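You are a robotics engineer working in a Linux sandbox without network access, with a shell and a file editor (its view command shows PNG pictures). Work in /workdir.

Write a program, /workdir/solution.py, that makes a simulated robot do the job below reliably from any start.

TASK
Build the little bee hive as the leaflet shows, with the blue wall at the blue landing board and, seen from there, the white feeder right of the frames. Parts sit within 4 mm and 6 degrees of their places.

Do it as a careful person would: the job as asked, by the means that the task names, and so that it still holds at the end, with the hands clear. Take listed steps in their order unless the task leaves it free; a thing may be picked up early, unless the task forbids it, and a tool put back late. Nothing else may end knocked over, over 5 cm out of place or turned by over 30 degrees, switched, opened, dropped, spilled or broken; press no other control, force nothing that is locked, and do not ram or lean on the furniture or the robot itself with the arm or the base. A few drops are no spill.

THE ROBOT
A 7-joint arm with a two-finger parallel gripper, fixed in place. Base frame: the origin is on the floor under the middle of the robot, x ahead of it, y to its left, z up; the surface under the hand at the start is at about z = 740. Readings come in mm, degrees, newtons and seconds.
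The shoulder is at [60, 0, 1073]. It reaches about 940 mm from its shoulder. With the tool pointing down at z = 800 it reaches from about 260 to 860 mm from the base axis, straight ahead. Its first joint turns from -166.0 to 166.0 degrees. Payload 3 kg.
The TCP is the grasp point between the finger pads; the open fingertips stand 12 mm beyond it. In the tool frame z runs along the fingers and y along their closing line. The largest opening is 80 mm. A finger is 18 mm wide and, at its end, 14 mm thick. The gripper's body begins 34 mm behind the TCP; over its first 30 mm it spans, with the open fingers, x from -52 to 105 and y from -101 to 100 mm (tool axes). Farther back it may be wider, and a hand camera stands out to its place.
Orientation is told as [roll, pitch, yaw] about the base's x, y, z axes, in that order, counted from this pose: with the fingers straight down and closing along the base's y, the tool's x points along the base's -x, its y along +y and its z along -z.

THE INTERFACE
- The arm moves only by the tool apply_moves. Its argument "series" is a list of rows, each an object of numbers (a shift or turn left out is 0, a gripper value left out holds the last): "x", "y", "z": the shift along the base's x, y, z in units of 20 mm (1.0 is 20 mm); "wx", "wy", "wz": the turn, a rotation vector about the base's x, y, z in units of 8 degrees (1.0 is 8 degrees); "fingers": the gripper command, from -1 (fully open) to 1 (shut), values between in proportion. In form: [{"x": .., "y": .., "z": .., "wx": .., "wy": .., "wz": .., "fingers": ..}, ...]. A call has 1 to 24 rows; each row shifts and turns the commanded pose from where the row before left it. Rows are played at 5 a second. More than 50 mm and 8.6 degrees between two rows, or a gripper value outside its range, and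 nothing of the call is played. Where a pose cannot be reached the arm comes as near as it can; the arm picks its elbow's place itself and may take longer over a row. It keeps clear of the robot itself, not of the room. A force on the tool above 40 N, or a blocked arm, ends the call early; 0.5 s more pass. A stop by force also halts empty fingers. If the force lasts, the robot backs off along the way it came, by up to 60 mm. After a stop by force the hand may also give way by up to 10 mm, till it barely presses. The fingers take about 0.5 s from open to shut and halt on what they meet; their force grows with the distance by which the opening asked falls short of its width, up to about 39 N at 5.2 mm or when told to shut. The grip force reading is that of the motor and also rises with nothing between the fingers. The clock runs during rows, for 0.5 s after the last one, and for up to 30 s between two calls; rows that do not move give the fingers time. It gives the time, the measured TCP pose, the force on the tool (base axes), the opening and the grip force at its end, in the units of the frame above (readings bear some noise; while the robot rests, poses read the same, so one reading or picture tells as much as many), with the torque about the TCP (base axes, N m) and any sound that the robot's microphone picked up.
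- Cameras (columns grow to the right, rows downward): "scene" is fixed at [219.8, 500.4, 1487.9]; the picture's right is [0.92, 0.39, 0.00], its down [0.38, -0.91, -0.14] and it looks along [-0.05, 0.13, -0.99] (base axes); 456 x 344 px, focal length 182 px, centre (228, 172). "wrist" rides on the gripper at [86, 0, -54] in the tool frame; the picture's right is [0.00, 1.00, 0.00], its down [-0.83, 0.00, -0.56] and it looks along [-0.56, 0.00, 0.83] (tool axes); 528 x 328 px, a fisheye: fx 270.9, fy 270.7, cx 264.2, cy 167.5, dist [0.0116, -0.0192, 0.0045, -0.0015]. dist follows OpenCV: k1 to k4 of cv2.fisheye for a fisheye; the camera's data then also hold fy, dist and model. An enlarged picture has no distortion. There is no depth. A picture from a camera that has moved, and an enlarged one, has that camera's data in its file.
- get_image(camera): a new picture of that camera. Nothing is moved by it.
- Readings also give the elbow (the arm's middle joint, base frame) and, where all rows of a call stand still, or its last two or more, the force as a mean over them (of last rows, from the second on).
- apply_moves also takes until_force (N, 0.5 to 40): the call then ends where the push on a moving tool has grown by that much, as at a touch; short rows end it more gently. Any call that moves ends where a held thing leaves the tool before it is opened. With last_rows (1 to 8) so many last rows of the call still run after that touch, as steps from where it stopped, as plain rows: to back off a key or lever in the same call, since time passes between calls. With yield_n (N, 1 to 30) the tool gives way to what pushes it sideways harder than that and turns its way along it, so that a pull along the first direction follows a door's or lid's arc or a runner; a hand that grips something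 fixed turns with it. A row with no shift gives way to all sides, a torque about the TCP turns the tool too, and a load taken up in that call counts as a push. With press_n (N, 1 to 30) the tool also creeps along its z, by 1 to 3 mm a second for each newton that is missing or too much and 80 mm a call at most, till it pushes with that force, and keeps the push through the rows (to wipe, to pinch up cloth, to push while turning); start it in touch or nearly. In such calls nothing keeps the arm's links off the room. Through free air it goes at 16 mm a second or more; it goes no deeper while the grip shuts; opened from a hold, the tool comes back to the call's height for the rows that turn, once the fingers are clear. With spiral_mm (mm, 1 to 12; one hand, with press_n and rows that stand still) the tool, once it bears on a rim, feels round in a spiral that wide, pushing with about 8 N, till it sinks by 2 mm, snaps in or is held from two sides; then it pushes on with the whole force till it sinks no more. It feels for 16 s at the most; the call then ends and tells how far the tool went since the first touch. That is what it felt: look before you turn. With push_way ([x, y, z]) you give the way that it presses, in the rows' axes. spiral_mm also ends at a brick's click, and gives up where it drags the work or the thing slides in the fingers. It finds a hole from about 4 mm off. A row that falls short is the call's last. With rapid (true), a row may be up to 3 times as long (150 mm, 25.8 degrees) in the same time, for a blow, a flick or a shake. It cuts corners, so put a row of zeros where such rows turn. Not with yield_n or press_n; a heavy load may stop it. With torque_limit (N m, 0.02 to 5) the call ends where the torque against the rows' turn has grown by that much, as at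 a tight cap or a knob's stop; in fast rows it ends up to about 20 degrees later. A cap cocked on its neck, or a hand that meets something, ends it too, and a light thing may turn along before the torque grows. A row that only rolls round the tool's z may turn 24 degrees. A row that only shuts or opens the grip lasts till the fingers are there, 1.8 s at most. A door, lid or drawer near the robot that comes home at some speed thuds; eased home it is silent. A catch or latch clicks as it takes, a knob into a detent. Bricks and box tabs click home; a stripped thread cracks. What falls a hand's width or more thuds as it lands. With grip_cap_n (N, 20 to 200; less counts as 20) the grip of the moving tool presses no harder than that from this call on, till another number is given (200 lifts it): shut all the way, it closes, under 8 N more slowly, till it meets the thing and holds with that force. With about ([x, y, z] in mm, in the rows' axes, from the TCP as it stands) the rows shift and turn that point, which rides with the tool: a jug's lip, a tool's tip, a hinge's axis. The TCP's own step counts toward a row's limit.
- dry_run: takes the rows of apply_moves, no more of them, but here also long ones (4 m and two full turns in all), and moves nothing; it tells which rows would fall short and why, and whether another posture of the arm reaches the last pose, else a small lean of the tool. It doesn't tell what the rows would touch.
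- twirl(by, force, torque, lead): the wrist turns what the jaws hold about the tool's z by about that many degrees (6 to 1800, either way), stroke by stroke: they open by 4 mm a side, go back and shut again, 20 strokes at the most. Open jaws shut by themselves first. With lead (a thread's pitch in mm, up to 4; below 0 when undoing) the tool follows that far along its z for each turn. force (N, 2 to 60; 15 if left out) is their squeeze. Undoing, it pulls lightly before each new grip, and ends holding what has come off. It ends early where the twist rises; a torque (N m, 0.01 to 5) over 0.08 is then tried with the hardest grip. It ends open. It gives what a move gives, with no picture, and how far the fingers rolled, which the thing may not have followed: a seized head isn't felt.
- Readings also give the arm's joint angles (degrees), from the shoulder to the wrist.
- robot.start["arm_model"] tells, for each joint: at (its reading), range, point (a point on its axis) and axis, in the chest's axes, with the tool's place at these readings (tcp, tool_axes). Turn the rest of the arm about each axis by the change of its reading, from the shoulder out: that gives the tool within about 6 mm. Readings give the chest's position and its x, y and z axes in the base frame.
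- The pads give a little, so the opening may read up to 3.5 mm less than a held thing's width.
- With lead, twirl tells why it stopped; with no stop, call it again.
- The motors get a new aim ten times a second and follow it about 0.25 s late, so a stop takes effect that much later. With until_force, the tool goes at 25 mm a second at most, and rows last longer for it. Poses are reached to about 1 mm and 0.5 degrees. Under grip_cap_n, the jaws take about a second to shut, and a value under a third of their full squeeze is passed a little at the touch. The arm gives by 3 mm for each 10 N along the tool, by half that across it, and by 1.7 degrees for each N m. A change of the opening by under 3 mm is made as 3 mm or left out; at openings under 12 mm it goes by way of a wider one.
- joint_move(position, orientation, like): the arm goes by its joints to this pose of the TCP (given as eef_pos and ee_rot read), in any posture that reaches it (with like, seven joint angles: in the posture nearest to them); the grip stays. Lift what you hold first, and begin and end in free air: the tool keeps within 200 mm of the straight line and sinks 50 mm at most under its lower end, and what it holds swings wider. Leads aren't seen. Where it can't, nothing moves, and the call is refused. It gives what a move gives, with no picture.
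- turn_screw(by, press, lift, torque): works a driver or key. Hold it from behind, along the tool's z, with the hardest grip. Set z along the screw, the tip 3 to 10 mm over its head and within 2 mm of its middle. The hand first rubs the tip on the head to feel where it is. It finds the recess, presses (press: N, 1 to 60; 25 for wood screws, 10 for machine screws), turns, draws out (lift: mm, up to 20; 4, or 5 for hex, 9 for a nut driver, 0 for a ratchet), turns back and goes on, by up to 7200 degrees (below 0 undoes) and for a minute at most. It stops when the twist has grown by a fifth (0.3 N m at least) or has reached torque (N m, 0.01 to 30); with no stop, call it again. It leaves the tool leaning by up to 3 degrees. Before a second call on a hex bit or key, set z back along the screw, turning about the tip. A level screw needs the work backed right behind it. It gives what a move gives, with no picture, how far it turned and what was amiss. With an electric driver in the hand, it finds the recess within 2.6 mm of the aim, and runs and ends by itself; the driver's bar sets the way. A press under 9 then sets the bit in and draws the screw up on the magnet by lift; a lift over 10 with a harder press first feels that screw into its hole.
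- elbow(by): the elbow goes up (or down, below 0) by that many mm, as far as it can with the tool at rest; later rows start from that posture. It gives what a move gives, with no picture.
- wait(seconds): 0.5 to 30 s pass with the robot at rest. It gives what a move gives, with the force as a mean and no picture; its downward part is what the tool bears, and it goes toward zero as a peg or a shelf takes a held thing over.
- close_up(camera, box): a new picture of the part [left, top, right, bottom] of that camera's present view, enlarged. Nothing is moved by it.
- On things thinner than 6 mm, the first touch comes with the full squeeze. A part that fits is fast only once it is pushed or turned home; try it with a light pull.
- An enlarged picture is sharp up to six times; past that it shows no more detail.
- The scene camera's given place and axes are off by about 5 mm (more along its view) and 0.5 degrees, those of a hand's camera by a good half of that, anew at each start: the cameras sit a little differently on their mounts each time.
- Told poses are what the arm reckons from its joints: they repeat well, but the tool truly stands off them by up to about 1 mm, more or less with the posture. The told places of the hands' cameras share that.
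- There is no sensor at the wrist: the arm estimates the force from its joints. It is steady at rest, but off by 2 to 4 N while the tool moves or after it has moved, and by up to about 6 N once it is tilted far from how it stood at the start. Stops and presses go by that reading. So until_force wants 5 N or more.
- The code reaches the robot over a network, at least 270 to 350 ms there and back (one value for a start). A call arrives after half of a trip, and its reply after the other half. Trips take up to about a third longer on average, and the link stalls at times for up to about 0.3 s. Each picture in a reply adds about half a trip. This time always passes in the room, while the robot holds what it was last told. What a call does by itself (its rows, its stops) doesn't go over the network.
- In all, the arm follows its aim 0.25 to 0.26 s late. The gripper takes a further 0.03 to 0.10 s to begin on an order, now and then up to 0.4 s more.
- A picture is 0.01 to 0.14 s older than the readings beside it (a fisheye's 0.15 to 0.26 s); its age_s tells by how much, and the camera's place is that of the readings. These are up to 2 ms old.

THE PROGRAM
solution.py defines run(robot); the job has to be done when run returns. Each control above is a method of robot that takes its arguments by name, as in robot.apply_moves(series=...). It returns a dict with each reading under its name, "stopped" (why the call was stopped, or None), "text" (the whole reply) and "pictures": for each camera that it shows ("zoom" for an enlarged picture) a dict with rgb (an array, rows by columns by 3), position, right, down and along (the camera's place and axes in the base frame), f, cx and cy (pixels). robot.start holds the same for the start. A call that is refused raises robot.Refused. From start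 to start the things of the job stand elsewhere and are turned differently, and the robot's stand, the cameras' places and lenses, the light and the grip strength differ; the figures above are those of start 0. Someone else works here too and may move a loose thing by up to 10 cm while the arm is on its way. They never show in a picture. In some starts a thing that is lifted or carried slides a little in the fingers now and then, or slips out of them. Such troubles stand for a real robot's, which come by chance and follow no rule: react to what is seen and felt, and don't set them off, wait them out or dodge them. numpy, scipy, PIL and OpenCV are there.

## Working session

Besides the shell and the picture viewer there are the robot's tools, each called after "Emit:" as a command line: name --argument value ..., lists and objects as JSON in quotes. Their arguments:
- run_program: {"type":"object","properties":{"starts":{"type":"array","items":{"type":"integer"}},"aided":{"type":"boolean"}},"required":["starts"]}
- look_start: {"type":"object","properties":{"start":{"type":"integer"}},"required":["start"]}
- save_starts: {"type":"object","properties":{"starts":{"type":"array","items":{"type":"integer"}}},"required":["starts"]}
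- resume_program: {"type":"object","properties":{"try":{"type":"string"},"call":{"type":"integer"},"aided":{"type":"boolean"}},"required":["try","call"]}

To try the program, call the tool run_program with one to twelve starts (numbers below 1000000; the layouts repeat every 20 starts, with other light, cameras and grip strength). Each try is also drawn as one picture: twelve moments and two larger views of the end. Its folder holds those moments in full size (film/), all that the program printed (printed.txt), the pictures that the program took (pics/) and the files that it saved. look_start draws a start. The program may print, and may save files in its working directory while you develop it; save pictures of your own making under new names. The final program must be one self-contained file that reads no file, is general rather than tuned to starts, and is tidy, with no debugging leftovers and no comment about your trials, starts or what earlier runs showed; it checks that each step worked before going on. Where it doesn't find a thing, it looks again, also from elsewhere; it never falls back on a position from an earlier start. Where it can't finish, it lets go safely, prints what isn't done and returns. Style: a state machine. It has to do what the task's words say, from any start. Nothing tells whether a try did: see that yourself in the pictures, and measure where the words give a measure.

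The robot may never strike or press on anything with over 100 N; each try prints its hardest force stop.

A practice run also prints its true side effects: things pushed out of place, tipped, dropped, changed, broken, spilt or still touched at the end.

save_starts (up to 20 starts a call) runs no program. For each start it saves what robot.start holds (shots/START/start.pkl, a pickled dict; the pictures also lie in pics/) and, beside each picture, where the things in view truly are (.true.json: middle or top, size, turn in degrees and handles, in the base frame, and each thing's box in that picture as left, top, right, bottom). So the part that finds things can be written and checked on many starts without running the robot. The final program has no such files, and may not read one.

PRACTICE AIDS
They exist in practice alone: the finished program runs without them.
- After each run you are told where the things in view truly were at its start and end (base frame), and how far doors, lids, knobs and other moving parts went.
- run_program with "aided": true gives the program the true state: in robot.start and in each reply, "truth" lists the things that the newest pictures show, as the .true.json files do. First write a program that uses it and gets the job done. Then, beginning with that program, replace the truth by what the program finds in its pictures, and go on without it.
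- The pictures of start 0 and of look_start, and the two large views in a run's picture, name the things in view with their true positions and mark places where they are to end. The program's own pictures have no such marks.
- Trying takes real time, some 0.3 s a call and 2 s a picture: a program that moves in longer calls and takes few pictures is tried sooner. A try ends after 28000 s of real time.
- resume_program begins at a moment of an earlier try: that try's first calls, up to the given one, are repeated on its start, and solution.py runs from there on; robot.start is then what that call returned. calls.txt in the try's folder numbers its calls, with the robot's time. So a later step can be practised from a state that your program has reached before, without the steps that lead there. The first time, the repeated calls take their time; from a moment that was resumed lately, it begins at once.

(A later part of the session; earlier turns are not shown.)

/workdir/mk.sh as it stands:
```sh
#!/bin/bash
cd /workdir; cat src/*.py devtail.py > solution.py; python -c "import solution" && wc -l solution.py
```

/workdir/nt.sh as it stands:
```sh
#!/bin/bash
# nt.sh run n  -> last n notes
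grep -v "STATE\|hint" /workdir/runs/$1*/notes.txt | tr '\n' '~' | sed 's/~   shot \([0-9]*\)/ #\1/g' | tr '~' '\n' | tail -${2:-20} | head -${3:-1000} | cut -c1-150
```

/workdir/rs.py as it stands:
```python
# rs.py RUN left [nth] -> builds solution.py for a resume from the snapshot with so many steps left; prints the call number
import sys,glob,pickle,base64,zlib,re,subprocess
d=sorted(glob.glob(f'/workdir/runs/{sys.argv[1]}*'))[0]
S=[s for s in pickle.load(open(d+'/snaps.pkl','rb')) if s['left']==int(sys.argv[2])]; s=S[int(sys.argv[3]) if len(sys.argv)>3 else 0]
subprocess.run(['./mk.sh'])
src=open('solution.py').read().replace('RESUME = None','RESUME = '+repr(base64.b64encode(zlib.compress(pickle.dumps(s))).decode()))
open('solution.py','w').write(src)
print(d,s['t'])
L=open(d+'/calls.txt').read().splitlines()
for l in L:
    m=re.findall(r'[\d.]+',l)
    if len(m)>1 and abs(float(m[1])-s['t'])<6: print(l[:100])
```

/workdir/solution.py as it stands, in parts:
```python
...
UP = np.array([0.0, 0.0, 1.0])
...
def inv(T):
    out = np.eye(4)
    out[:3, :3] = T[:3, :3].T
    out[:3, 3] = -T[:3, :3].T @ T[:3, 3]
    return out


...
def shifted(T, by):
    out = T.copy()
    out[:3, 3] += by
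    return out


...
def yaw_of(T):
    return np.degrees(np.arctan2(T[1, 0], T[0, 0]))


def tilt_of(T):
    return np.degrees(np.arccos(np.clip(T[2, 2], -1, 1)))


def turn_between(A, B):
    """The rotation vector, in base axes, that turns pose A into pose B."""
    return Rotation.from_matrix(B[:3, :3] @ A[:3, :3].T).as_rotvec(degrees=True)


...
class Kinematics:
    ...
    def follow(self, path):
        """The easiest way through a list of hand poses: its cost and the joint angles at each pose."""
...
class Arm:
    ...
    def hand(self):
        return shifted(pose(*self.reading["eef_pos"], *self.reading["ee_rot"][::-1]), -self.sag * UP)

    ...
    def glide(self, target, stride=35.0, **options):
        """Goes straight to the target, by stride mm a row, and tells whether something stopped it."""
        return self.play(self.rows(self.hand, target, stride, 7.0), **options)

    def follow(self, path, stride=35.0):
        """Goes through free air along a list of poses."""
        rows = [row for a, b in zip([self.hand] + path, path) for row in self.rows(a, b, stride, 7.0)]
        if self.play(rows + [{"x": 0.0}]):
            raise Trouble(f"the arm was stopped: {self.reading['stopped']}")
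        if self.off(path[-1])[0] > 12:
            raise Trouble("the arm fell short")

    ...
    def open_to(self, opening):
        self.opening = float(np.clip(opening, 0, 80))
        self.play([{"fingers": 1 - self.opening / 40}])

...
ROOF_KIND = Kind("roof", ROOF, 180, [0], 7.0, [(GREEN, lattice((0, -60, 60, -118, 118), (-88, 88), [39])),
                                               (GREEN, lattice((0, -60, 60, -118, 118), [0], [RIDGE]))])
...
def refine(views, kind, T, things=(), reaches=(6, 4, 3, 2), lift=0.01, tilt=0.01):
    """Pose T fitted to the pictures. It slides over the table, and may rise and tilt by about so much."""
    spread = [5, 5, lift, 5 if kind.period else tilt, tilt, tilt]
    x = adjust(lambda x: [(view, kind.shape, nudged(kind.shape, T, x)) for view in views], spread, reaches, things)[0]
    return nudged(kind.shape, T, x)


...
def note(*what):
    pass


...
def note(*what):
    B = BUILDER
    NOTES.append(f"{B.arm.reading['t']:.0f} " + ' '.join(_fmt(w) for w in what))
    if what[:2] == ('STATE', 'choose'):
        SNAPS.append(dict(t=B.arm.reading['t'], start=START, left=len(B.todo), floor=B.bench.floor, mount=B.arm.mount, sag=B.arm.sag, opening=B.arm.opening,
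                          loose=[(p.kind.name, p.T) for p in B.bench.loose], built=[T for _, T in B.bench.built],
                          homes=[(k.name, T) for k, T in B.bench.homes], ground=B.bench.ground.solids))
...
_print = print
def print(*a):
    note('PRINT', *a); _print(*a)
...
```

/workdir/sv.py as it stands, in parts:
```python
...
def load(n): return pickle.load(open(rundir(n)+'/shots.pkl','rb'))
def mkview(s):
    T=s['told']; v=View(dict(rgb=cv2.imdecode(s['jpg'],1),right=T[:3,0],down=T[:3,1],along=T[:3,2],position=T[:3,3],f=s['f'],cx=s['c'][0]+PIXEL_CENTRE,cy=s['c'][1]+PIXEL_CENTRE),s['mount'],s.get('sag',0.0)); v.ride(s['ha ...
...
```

View /workdir/runs/025_start90/film.png

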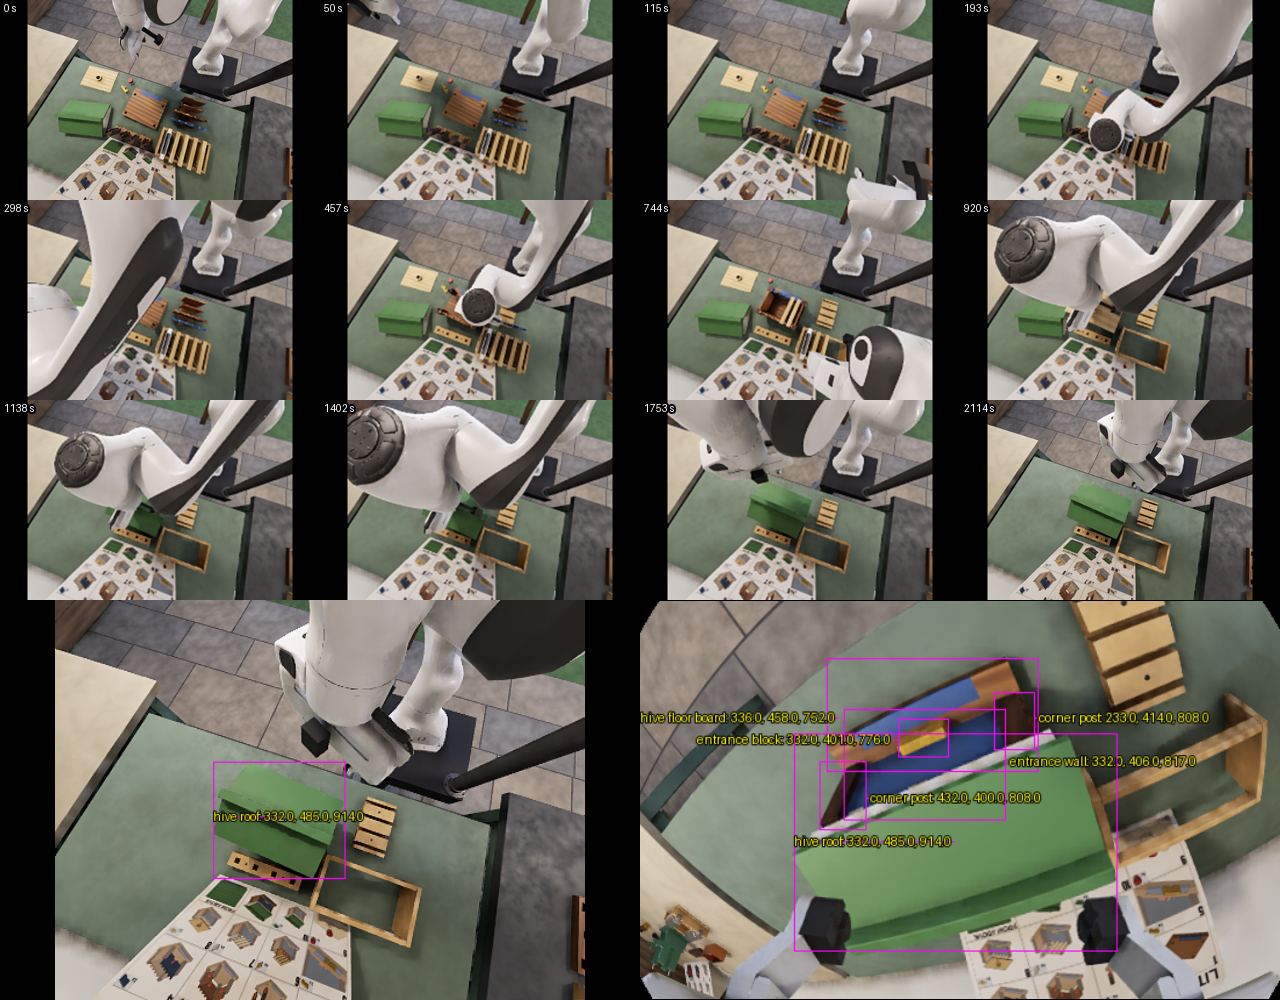

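```bash
cd /workdir && export OMP_NUM_THREADS=1 && python sv.py 025_start90 "[125,126,127,128,129,130,133,134,147]" 3 0.85 && ./nt.sh 025_start90 900 | grep -A400 -m1 "plan roof" | grep "seek\|PRINT\|hive\|verify" | cut -c1-100
```

```text
1058 verify False 0.84 [3.41,-2.4,-1.28] 0.08 #127 #128 #129 #130
1073 seek 0.73 [334.96,473.17,859.] 175.27 0.75
1073 hive 0. 0.85 [0.93,0.11] 0.14
1176 PRINT roof: it does not go in #143 #144
1215 seek 0.85 [334.33,473.84,857.76] 175.91 0.07
1215 hive 0. 0.49 [-0.17,0.07] 0.04
1325 PRINT roof: it does not go in #161 #162
1433 seek 0.17 [335.27,470.95,858.61] 175.26 2.92 #175 #176 #177 #178
1470 seek 0.35 [334.61,477.68,859.] 175.81 2.02 #179 #180 #181 #182
1509 seek 0.3 [333.28,472.81,860.83] 175.43 0.17 #183 #184 #185 #186
1537 seek 0.13 [333.87,475.63,859.74] 176.01 2. #187 #188 #189 #190
1574 seek 0.03 [334.52,474.,860.02] 176.05 0.31 #191 #192 #193 #194
1591 seek 0.55 [333.97,476.07,866.55] 176.04 4.13
1591 hive 0. 0.85 [-0.52,-0.42] -0.01
1716 PRINT roof: it does not go in #207 #208
1756 seek 0.41 [333.66,478.22,867.17] 175.88 3.58 #213 #214 #215 #216
1791 seek 0.9 [334.37,478.27,868.64] 175.81 4.85
1791 hive 0. 0.84 [0.6,0.45] -0.01
1906 PRINT roof: it does not go in #229 #230
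1950 seek 0.74 [334.42,479.16,868.42] 176.06 4.77
1950 hive 0. 0.82 [-0.06,-0.11] 0.04
2066 PRINT roof: it does not go in #247 #248
2110 seek 0.86 [334.15,480.92,868.11] 176.04 4.7
2110 hive 0. 0.8 [0.07,0.14] 0.
2114 PRINT Not done: roof
```

View /workdir/pics/m.png

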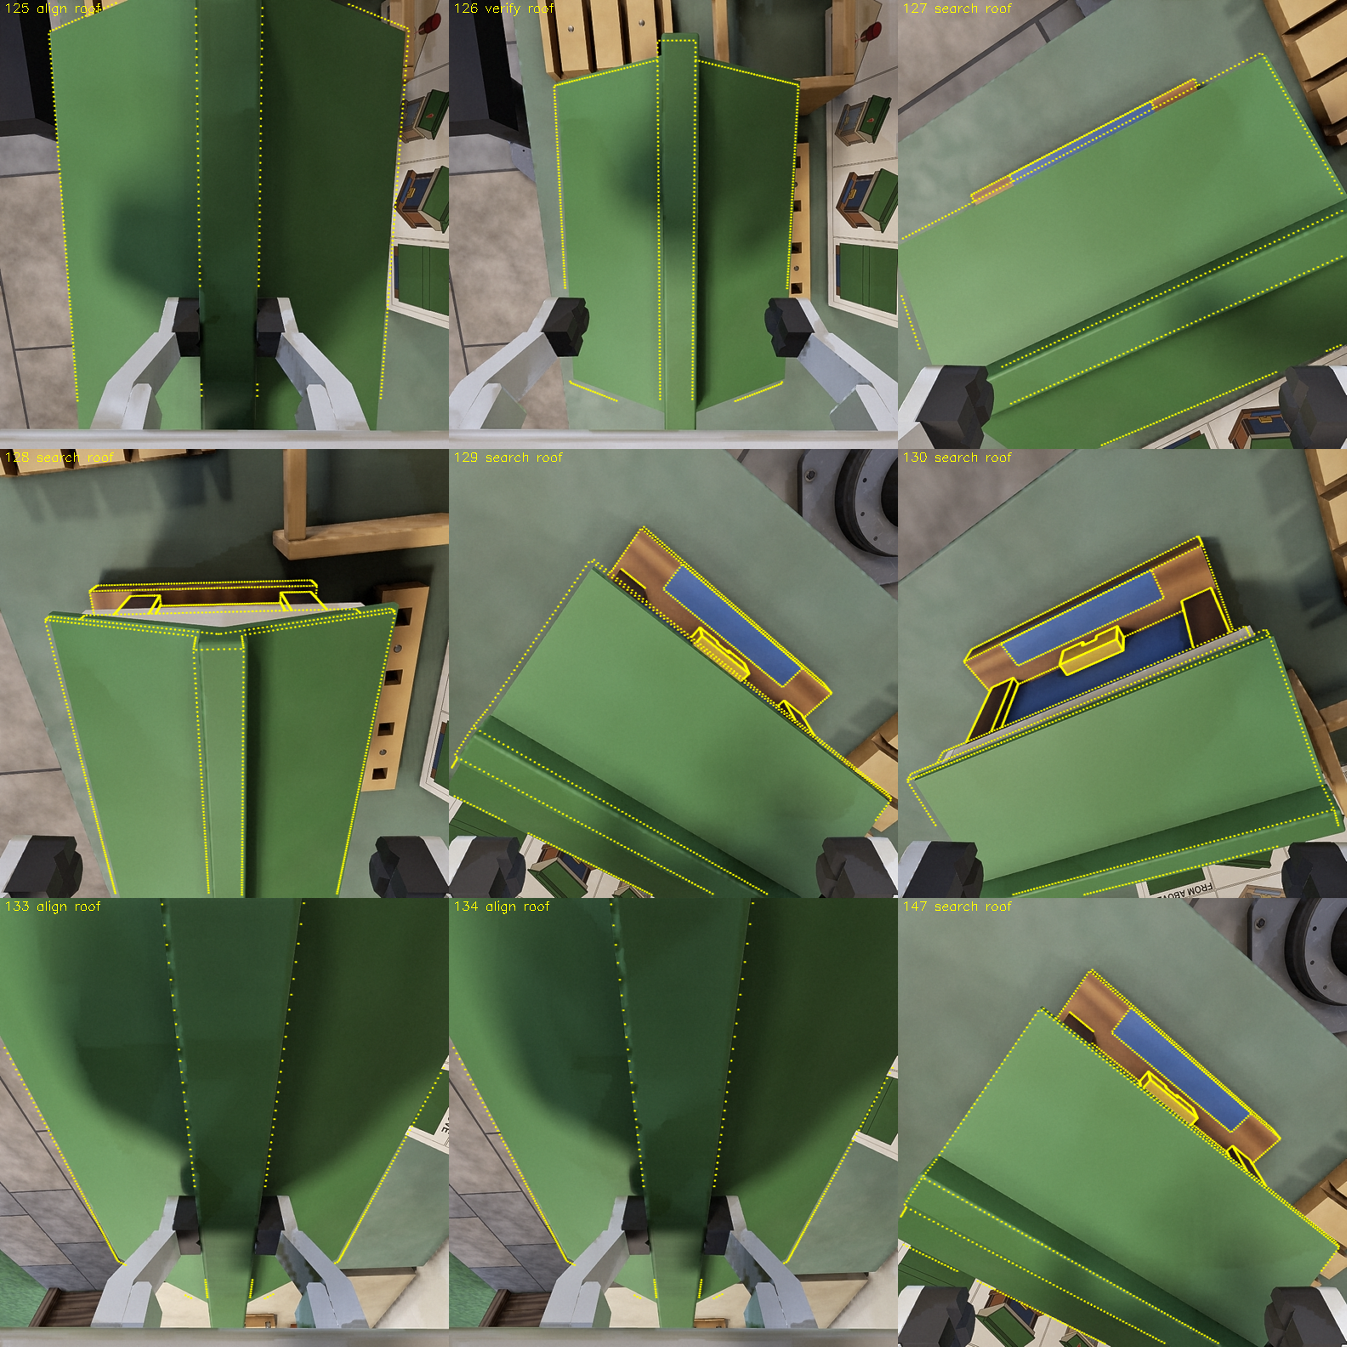

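```bash
cd /workdir && awk '$2>1040 && $2<1100' runs/025_start90/calls.txt | head -40; cp solution.py keep.py; printf 'def run(robot):\n    pass\n' > solution.py
```

```text
606 1040.8 s apply_moves
607 1041.2 s close_up
608 1042.8 s apply_moves
609 1044.1 s apply_moves
610 1045.3 s apply_moves
611 1049.0 s apply_moves
612 1050.4 s apply_moves
613 1052.7 s apply_moves
614 1054.0 s apply_moves
615 1055.4 s apply_moves
616 1056.9 s apply_moves
617 1058.1 s apply_moves
618 1058.5 s close_up
619 1059.8 s apply_moves
620 1062.0 s joint_move
621 1062.3 s close_up
622 1065.2 s joint_move
623 1065.5 s close_up
624 1070.2 s joint_move
625 1070.5 s close_up
626 1073.4 s joint_move
627 1073.7 s close_up
628 1079.4 s joint_move
629 1079.8 s dry_run
630 1081.2 s apply_moves
631 1081.5 s close_up
632 1083.5 s apply_moves
633 1083.8 s close_up
634 1085.4 s apply_moves
635 1088.2 s apply_moves
636 1089.5 s apply_moves
637 1091.1 s apply_moves
638 1093.0 s apply_moves
639 1093.3 s dry_run
640 1094.5 s apply_moves
641 1094.8 s dry_run
642 1096.5 s apply_moves
643 1096.8 s close_up
644 1098.4 s apply_moves
645 1098.8 s close_up
```

Emit:
resume_program --try "025_start90" --call 619 --aided true

```text
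start 90: the program ran to its end; ended at 1060 s after 0 calls; force stops 0; side effects: none; picture: runs/026_start90/film.png
truly, at the start (base frame, mm): hive floor board middle [338.0, 458.0, 752.0], turned -4.0 degrees; corner post middle [260.0, 643.0, 807.0], turned 0.0 degrees; corner post middle [320.0, 643.0, 807.0], turned 90.0 degrees; corner post middle [380.0, 643.0, 807.0], turned 0.0 degrees; corner post middle [440.0, 643.0, 807.0], turned 90.0 degrees; end wall middle [70.0, 334.0, 798.0], turned 0.0 degrees; end wall middle [70.0, 380.0, 798.0], turned 0.0 degrees; notched wall middle [70.0, 426.0, 798.0], turned 0.0 degrees; entrance wall middle [70.0, 472.0, 798.0], turned 0.0 degrees; comb frame middle [-34.0, 603.0, 796.0], turned 0.0 degrees; comb frame middle [13.0, 603.0, 796.0], turned 0.0 degrees; comb frame middle [60.0, 603.0, 796.0], turned 0.0 degrees; comb frame middle [107.0, 603.0, 796.0], turned 0.0 degrees; syrup feeder middle [154.0, 603.0, 798.0], turned 0.0 degrees; entrance block middle [518.0, 384.0, 752.0], turned 145.0 degrees; crown board middle [726.0, 371.0, 751.0], turned -176.0 degrees
truly, at the end (base frame, mm): hive roof middle [334.0, 476.0, 904.0], turned 176.0 degrees; leaflet middle [268.0, 796.0, 873.0], turned 1.0 degrees
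```

```bash
cd /workdir && cp keep.py solution.py && export OMP_NUM_THREADS=1 && cat > t54.py <<'E'
from sv import *
import re
for run in sorted(glob.glob('runs/025_*')):
    name=run.split('/')[-1]; S=load(name); k=[i for i,s in enumerate(S) if s['name']=='verify' and s['kind']=='roof']
    if not k: continue
    k=k[0]; a,b=S[k-1],S[k]; va,vb=mkview(a),mkview(b)
    held=a['held']; seat=min((a['floor']@s for s in STEPS[-1].seats),key=lambda s:np.linalg.norm(turn_between(s,va.hand@held)))
    A=inv(seat)@va.hand@held; Bh=inv(seat)@vb.hand@held
    T=refine([vb],ROOF_KIND,refine([vb],ROOF_KIND,seat,(),(9,6,4)),(),(4,3,2)); D=inv(seat)@T
    g=inv(held)
    print(name[-2:],'grip',g[:3,3].round(1),round(tilt_of(g)),'hover',A[:3,3].round(1),turn_between(np.eye(4),A).round(1),'after',Bh[:3,3].round(1),turn_between(np.eye(4),Bh).round(1),'roof',D[:2,3].round(1),round(yaw_of(D),1), 'world',T[:2,3].round(1))
E
python t54.py; ./nt.sh 025_start90 900 | grep -A12 -m1 "plan roof" | cut -c1-130
```

```text
61 grip [ 0.   0.  85.5] 15 hover [-0.4  0.2 49.1] [ 0.1  0.2 -0.4] after [ 1.3  0.5 60.4] [-0.   0.1  0.1] roof [ 1.8 -0.1] -0.1 world [ 428.2 -300.9]
62 grip [-0.   0.  85.5] 15 hover [ 0.7 -0.9 50.3] [-0.1  0.2 -0.1] after [ 0.8 -0.7 60.5] [-0.1 -0.  -0. ] roof [-2.4  0. ] 0.0 world [369.4 535.1]
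63 grip [15.   0.  85.5] 28 hover [-0.6  0.2 51.1] [ 0.2 -0.1 -0. ] after [-1.7 -0.4 61.6] [ 0.1 -0.2  0.2] roof [0.6 0.4] 0.2 world [ 459.8 -328.9]
64 grip [ 0.   0.  85.5] 15 hover [-1.   0.8 50.5] [0.1 0.1 0.1] after [ 0.6 -0.4 61.3] [-0.2  0.2  0. ] roof [-2.7 -1.6] -0.0 world [ 451.8 -395.7]
65 grip [-15.    0.   85.5] 28 hover [ 0.9  0.1 50.3] [ 0.1  0.  -0.1] after [ 1.5  0.5 60.9] [ 0.  -0.2 -0. ] roof [1.3 0.5] -0.1 world [352.8 470.3]
66 grip [-0.   0.  85.5] 15 hover [ 1.1  0.1 49.9] [ 0.2 -0.1  0.2] after [ 0.3 -0.4 60.5] [ 0.  -0.2 -0.3] roof [-2.3 -0.4] -0.2 world [490.1 454.7]
67 grip [ 0.  -0.  85.5] 15 hover [-1.   0.4 50.6] [0.2 0.5 0.1] after [ 0.4  0.3 60.6] [ 0.  -0.2 -0.5] roof [4.  0.1] -0.0 world [573.  373.7]
68 grip [ 0.   0.  85.5] 15 hover [-0.2  0.1 50.4] [-0.1  0.  -0.2] after [-1.1 -0.8 60.5] [-0.3 -0.  -0.1] roof [0.5 0.2] -0.2 world [ 435.7 -353.5]
89 grip [ 0.   0.  85.5] 15 hover [-0.1  0.1 50.6] [ 0.4  0.  -0.1] after [-0.2 -2.2 61.5] [-0.1  0.1 -0.1] roof [ 0.6 -1.1] -0.3 world [ 422.  -355.1]
90 grip [-15.    0.   85.5] 28 hover [ 0.2 -0.2 49.8] [ 0.1 -0.2 -0.2] after [ 0.7 -0.5 61. ] [-0.1  0.2  0.1] roof [ 2.7 -2.4] 0.0 world [334.3 474.2]
97 grip [15.   0.  85.5] 28 hover [-0.   0.1 50.2] [-0.4  0.   0.3] after [-1.1  0.  61.4] [ 0.  -0.  -0.1] roof [ 0.1 -0.4] -0.3 world [569.5 275.5]
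99 grip [-0.   0.  85.5] 15 hover [ 0.1  0.9 50.1] [ 0.1 -0.1 -0.2] after [-1.1  0.7 61.6] [ 0.1 -0.1  0.2] roof [-0.4  0.6] 0.2 world [317.5 470.7]
1003 plan roof build 2.2 0.05 [-15.,0.,85.5] 28. 0. #122
1013 there 0.87 [0.65,-0.43,0.] -0.08 #123
1015 there 0.81 [-0.35,0.52,-0.] 0.05
1025 gap False 22.1 [1.01,0.31] [1.4,0.1,-0.2]
1031 leg [44.56,-1.2,9.84,113.19,-5.13,64.98,-35.75] #124 #125
1041 held 0.97 [-0.16,0.67,-1.] 0.35 False
1041 stray [0.06,-0.41,-0.]
1049 entry [0.,0.] False 15.42 [0.9,2.3,-2.8] [-0.16,-0.02,0.04]
1050 slide False 4.02 [1.,1.6,-2.4] [-0.19,-0.05,0.13]
1053 seat True -0.18 [1.6,1.1,-1.8] [-0.01,0.2,0.07] #126
1058 verify False 0.84 [3.41,-2.4,-1.28] 0.08 #127 #128 #129 #130
1073 seek 0.73 [334.96,473.17,859.] 175.27 0.75
1073 hive 0. 0.85 [0.93,0.11] 0.14
```

```bash
cd /workdir && python rs.py 025_start90 1 0 | head -2 && cat >> solution.py <<'E'


def experiment(B):
    arm = B.arm; note("STATE", "x")
    def tell(what):
        r = B.robot.get_image(camera="wrist")
        t = [x for x in r["truth"] if "roof" in str(x.get("name", x))]
        _print(what, arm.reading["eef_pos"], arm.reading["ee_rot"], arm.reading["ft_force"], arm.reading["torque"], arm.gap, {k: v for k, v in t[0].items() if k not in ("box", "size", "name")})
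    tell("hover")
    aim = shifted(arm.hand, -49 * UP)
    arm.glide(shifted(aim, 16 * UP), 2.5, until_force=7); tell("entry")
    arm.glide(shifted(aim, 4 * UP), 4.0, until_force=12); tell("slide")
    arm.glide(shifted(aim, -12 * UP), 1.0, until_force=7); tell("seat")
    arm.open_to(42); tell("open")
    arm.follow([shifted(arm.hand, 20 * UP)], 10.0); tell("up")
    arm.follow([shifted(arm.hand, 40 * UP)], 25.0); tell("up2")
    arm.open_to(80); tell("open2")
E
```

```text
2094 solution.py
/workdir/runs/025_start90 1002.7
```

Emit:
resume_program --try "025_start90" --call 610 --aided true

```text
start 90: the program ran to its end; ended at 1048 s after 1 calls; force stops 0; side effects: mh roof is still touched; picture: runs/027_start90/film.png
truly, at the start (base frame, mm): hive floor board middle [338.0, 458.0, 752.0], turned -4.0 degrees; corner post middle [260.0, 643.0, 807.0], turned 0.0 degrees; corner post middle [320.0, 643.0, 807.0], turned 90.0 degrees; corner post middle [380.0, 643.0, 807.0], turned 0.0 degrees; corner post middle [440.0, 643.0, 807.0], turned 90.0 degrees; end wall middle [70.0, 334.0, 798.0], turned 0.0 degrees; end wall middle [70.0, 380.0, 798.0], turned 0.0 degrees; notched wall middle [70.0, 426.0, 798.0], turned 0.0 degrees; entrance wall middle [70.0, 472.0, 798.0], turned 0.0 degrees; comb frame middle [-34.0, 603.0, 796.0], turned 0.0 degrees; comb frame middle [13.0, 603.0, 796.0], turned 0.0 degrees; comb frame middle [60.0, 603.0, 796.0], turned 0.0 degrees; comb frame middle [107.0, 603.0, 796.0], turned 0.0 degrees; syrup feeder middle [154.0, 603.0, 798.0], turned 0.0 degrees; entrance block middle [518.0, 384.0, 752.0], turned 145.0 degrees; crown board middle [726.0, 371.0, 751.0], turned -176.0 degrees
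truly, at the end (base frame, mm): hive roof middle [337.0, 473.0, 953.0], turned 176.0 degrees; leaflet middle [268.0, 796.0, 873.0], turned 1.0 degrees
Traceback (most recent call last):
  File "solution.py", line 2091, in run
    try: BUILDER.run()
         ~~~~~~~~~~~^^
  File "solution.py", line 2086, in <lambda>
    if 'experiment' in globals(): B.run = lambda: experiment(B)
                                                  ~~~~~~~~~~^^^
  File "solution.py", line 2103, in experiment
    tell("hover")
    ~~~~^^^^^^^^^
  File "solution.py", line 2102, in tell
    _print(what, arm.reading["eef_pos"], arm.reading["ee_rot"], arm.reading["ft_force"], arm.reading["torque"], arm.gap, {k: v for k, v in t[0].items() if k not in ("box", "size", "name")})
                                                                                                                                           ~^^^
IndexError: list index out of range

t=1045 cpu=2 shots=0
```

```bash
cd /workdir && f=$(ls shots/*/pics/*wrist.true.json | head -1); head -c 500 $f; echo; python - <<'E'
s=open('solution.py').read()
a=s.index('        t = [x for x in r["truth"]'); b=s.index('    tell("hover")')
s=s[:a]+'''        _print(what, arm.reading["eef_pos"], arm.reading["ee_rot"], arm.reading["ft_force"], arm.reading["torque"], arm.gap, str(r.get("truth"))[:330])
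'''+s[b:]
open('solution.py','w').write(s)
E
```

```text
{"time_s": 0.0, "things": [{"name": "hive floor board", "centre": [274.0, 540.0, 752.0], "size": [236.0, 198.0, 24.0], "yaw": 91.0, "tilt": 0, "foot_top_z": [740.0, 764.0], "box": [238, 190, 371, 269]}, {"name": "corner post", "centre": [210.0, 693.0, 807.0], "size": [26.0, 26.0, 123.0], "yaw": 0.0, "tilt": 0, "foot_top_z": [746.0, 869.0], "box": [376, 209, 421, 265]}, {"name": "corner post", "centre": [270.0, 693.0, 807.0], "size": [26.0, 26.0, 123.0], "yaw": 90.0, "tilt": 0, "foot_top_z": [746
```

Emit:
resume_program --try "025_start90" --call 610 --aided true

```text
start 90: the program ran to its end; ended at 1065 s after 15 calls; force stops 0; side effects: none; picture: runs/028_start90/film.png
truly, at the start (base frame, mm): hive floor board middle [338.0, 458.0, 752.0], turned -4.0 degrees; corner post middle [260.0, 643.0, 807.0], turned 0.0 degrees; corner post middle [320.0, 643.0, 807.0], turned 90.0 degrees; corner post middle [380.0, 643.0, 807.0], turned 0.0 degrees; corner post middle [440.0, 643.0, 807.0], turned 90.0 degrees; end wall middle [70.0, 334.0, 798.0], turned 0.0 degrees; end wall middle [70.0, 380.0, 798.0], turned 0.0 degrees; notched wall middle [70.0, 426.0, 798.0], turned 0.0 degrees; entrance wall middle [70.0, 472.0, 798.0], turned 0.0 degrees; comb frame middle [-34.0, 603.0, 796.0], turned 0.0 degrees; comb frame middle [13.0, 603.0, 796.0], turned 0.0 degrees; comb frame middle [60.0, 603.0, 796.0], turned 0.0 degrees; comb frame middle [107.0, 603.0, 796.0], turned 0.0 degrees; syrup feeder middle [154.0, 603.0, 798.0], turned 0.0 degrees; entrance block middle [518.0, 384.0, 752.0], turned 145.0 degrees; crown board middle [726.0, 371.0, 751.0], turned -176.0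 degrees
truly, at the end (base frame, mm): hive roof middle [337.0, 473.0, 904.0], turned 176.0 degrees; leaflet middle [268.0, 796.0, 873.0], turned 1.0 degrees
roof', 'centre': [337.0, 473.0, 919.0], 'size': [262.0, 196.0, 91.0], 'yaw': 176.0, 'tilt': 0, 'foot_top_z': [873.0, 965.0]}, {'name': 'leaflet', 'centre': [268.0, 796.0, 873.0], 'size': [420.0, 193.0, 265.0], 'yaw': 1.0, 'tilt': 0, 'foot_top_z': [740.0, 1005.0]}]
slide [351.4, 471.5, 948.3] [0.1, 28.1, -4.1] [0.4, 0.9, -1.9] [-0.09, -0.1, -0.05] 22.1 [{'name': 'hive roof', 'centre': [337.0, 473.0, 908.0], 'size': [262.0, 196.0, 91.0], 'yaw': 176.0, 'tilt': 0, 'foot_top_z': [862.0, 954.0]}, {'name': 'leaflet', 'centre': [268.0, 796.0, 873.0], 'size': [420.0, 193.0, 265.0], 'yaw': 1.0, 'tilt': 0, 'foot_top_z': [740.0, 1005.0]}]
seat [351.8, 472.1, 943.8] [0.0, 28.2, -4.2] [0.7, 2.1, -2.2] [-0.25, 0.04, 0.02] 22.1 [{'name': 'hive roof', 'centre': [337.0, 473.0, 904.0], 'size': [262.0, 196.0, 91.0], 'yaw': 176.0, 'tilt': 0, 'foot_top_z': [858.0, 949.0]}, {'name': 'leaflet', 'centre': [268.0, 796.0, 873.0], 'size': [420.0, 193.0, 265.0], 'yaw': 1.0, 'tilt': 0, 'foot_top_z': [740.0, 1005.0]}]
open [351.7, 472.1, 944.1] [0.3, 27.7, -4.1] [1.1, 2.7, 1.0] [-0.27, -0.02, 0.05] 41.9 [{'name': 'hive roof', 'centre': [337.0, 473.0, 904.0], 'size': [262.0, 196.0, 91.0], 'yaw': 176.0, 'tilt': 0, 'foot_top_z': [858.0, 949.0]}, {'name': 'leaflet', 'centre': [268.0, 796.0, 873.0], 'size': [420.0, 193.0, 265.0], 'yaw': 1.0, 'tilt': 0, 'foot_top_z': [740.0, 1005.0]}]
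up [351.7, 472.1, 964.1] [0.3, 27.7, -4.1] [-0.1, 2.1, -1.6] [-0.1, -0.04, -0.06] 41.9 [{'name': 'hive roof', 'centre': [337.0, 473.0, 904.0], 'size': [262.0, 196.0, 91.0], 'yaw': 176.0, 'tilt': 0, 'foot_top_z': [858.0, 949.0]}, {'name': 'leaflet', 'centre': [268.0, 796.0, 873.0], 'size': [420.0, 193.0, 265.0], 'yaw': 1.0, 'tilt': 0, 'foot_top_z': [740.0, 1005.0]}]
up2 [351.6, 471.8, 1003.6] [0.2, 27.7, -4.1] [1.9, 1.4, -0.4] [-0.19, 0.12, -0.05] 41.9 [{'name': 'hive roof', 'centre': [337.0, 473.0, 904.0], 'size': [262.0, 196.0, 91.0], 'yaw': 176.0, 'tilt': 0, 'foot_top_z': [858.0, 949.0]}, {'name': 'leaflet', 'centre': [268.0, 796.0, 873.0], 'size': [420.0, 193.0, 265.0], 'yaw': 1.0, 'tilt': 0, 'foot_top_z': [740.0, 1005.0]}]
open2 [351.7, 471.9, 1003.5] [0.3, 27.7, -4.1] [1.7, 1.3, -0.4] [-0.18, 0.11, -0.05] 80.0 [{'name': 'hive roof', 'centre': [337.0, 473.0, 904.0], 'size': [262.0, 196.0, 91.0], 'yaw': 176.0, 'tilt': 0, 'foot_top_z': [858.0, 949.0]}, {'name': 'leaflet', 'centre': [268.0, 796.0, 873.0], 'size': [420.0, 193.0, 265.0], 'yaw': 1.0, 'tilt': 0, 'foot_top_z': [740.0, 1005.0]}]
t=1064 cpu=2 shots=0
```

```bash
cd /workdir && ./mk.sh; wc -l src/*.py solution.py; cat mk.sh; cat devtail.py
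```

```text
2094 solution.py
   163 src/a_geo.py
    86 src/b_kit.py
   220 src/c_vis.py
   120 src/d_arm.py
   120 src/e_move.py
   321 src/f_find.py
   252 src/g_plan.py
   145 src/h_bench.py
   609 src/i_build.py
  2094 solution.py
  4130 total
#!/bin/bash
cd /workdir; cat src/*.py devtail.py > solution.py; python -c "import solution" && wc -l solution.py


# ---- development wrapper
import pickle, time, traceback, os
NOTES, SHOTS, SNAPS = ['0 STATE start'], [], []
RESUME = None
def _fmt(w):
    if isinstance(w, (str, bool, np.bool_)) or w is None: return str(w)
    try: return np.array2string(np.round(np.array(w, float), 2), separator=',', suppress_small=True, max_line_width=300).replace(' ', '')
    except Exception: return str(w)
def _dump():
    open('notes.txt', 'w').write('\n'.join(NOTES) + '\n'); pickle.dump(SHOTS, open('shots.pkl', 'wb')); pickle.dump(SNAPS, open('snaps.pkl', 'wb'))
def note(*what):
    B = BUILDER
    NOTES.append(f"{B.arm.reading['t']:.0f} " + ' '.join(_fmt(w) for w in what))
    if what[:2] == ('STATE', 'choose'):
        SNAPS.append(dict(t=B.arm.reading['t'], start=START, left=len(B.todo), floor=B.bench.floor, mount=B.arm.mount, sag=B.arm.sag, opening=B.arm.opening,
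                          loose=[(p.kind.name, p.T) for p in B.bench.loose], built=[T for _, T in B.bench.built],
                          homes=[(k.name, T) for k, T in B.bench.homes], ground=B.bench.ground.solids))
_shoot = Arm.shoot
def _shoot2(self, points=None):
    v = _shoot(self, points); B = BUILDER
    SHOTS.append(dict(jpg=cv2.imencode('.png', v.rgb)[1], told=v.told, f=v.f, c=v.c, hand=v.hand, gap=self.gap, mount=self.mount, sag=self.sag, note=len(NOTES),
                      name=[n for n in NOTES if 'STATE' in n][-1].split()[-1], left=len(B.todo), floor=B.bench.floor, held=B.held, kind=B.part and B.part.kind.name,
                      part=None if B.part is None else B.part.T, loose=[(p.kind.name, p.T) for p in B.bench.loose], built=[T for _, T in B.bench.built]))
    NOTES.append(f'   shot {len(SHOTS)-1}')
    return v
Arm.shoot = _shoot2
_print = print
def print(*a):
    note('PRINT', *a); _print(*a)
def run(robot):
    global BUILDER, START
    t = time.process_time(); now = robot.start
    if RESUME:
        import base64, zlib
        s = pickle.loads(zlib.decompress(base64.b64decode(RESUME)))
        class Proxy:
            start = s['start']
            def __getattr__(self, n): return getattr(robot, n)
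        B = BUILDER = Builder(Proxy()); START = s['start']
        if 'eef_pos' not in now: now = robot.wait(seconds=0.5)
        B.arm.reading, B.arm.mount, B.arm.opening, B.bench.floor = now, s['mount'], s['opening'], s['floor']
        B.arm.sag = s.get('sag', 0.0)
        for T in s['built'][1:]: B.bench.add(B.todo.pop(0).kind.shape, T)
        kinds = {k.name: k for k in KIT}
        B.bench.loose = [Part(kinds[n], T) for n, T in s['loose']]
        B.bench.homes = [(kinds[n], T) for n, T in s.get('homes', s['loose'])]; B.bench.racks = racks(B.bench.homes); B.bench.ground = Shape(s['ground'], step=500)
        B.find_floor = B.choose
        if 'experiment' in globals(): B.run = lambda: experiment(B)
    else:
        START = {k: v for k, v in now.items() if k != 'pictures'}; START['pictures'] = {'wrist': dict(now['pictures']['wrist'])}
        START['pictures']['wrist']['rgb'] = np.zeros_like(now['pictures']['wrist']['rgb'])
        BUILDER = Builder(robot)
    try: BUILDER.run()
    except Exception: _print(traceback.format_exc()[-1500:])
    _print(f"t={BUILDER.arm.reading['t']:.0f} cpu={time.process_time()-t:.0f} shots={len(SHOTS)}")
    _dump()
```

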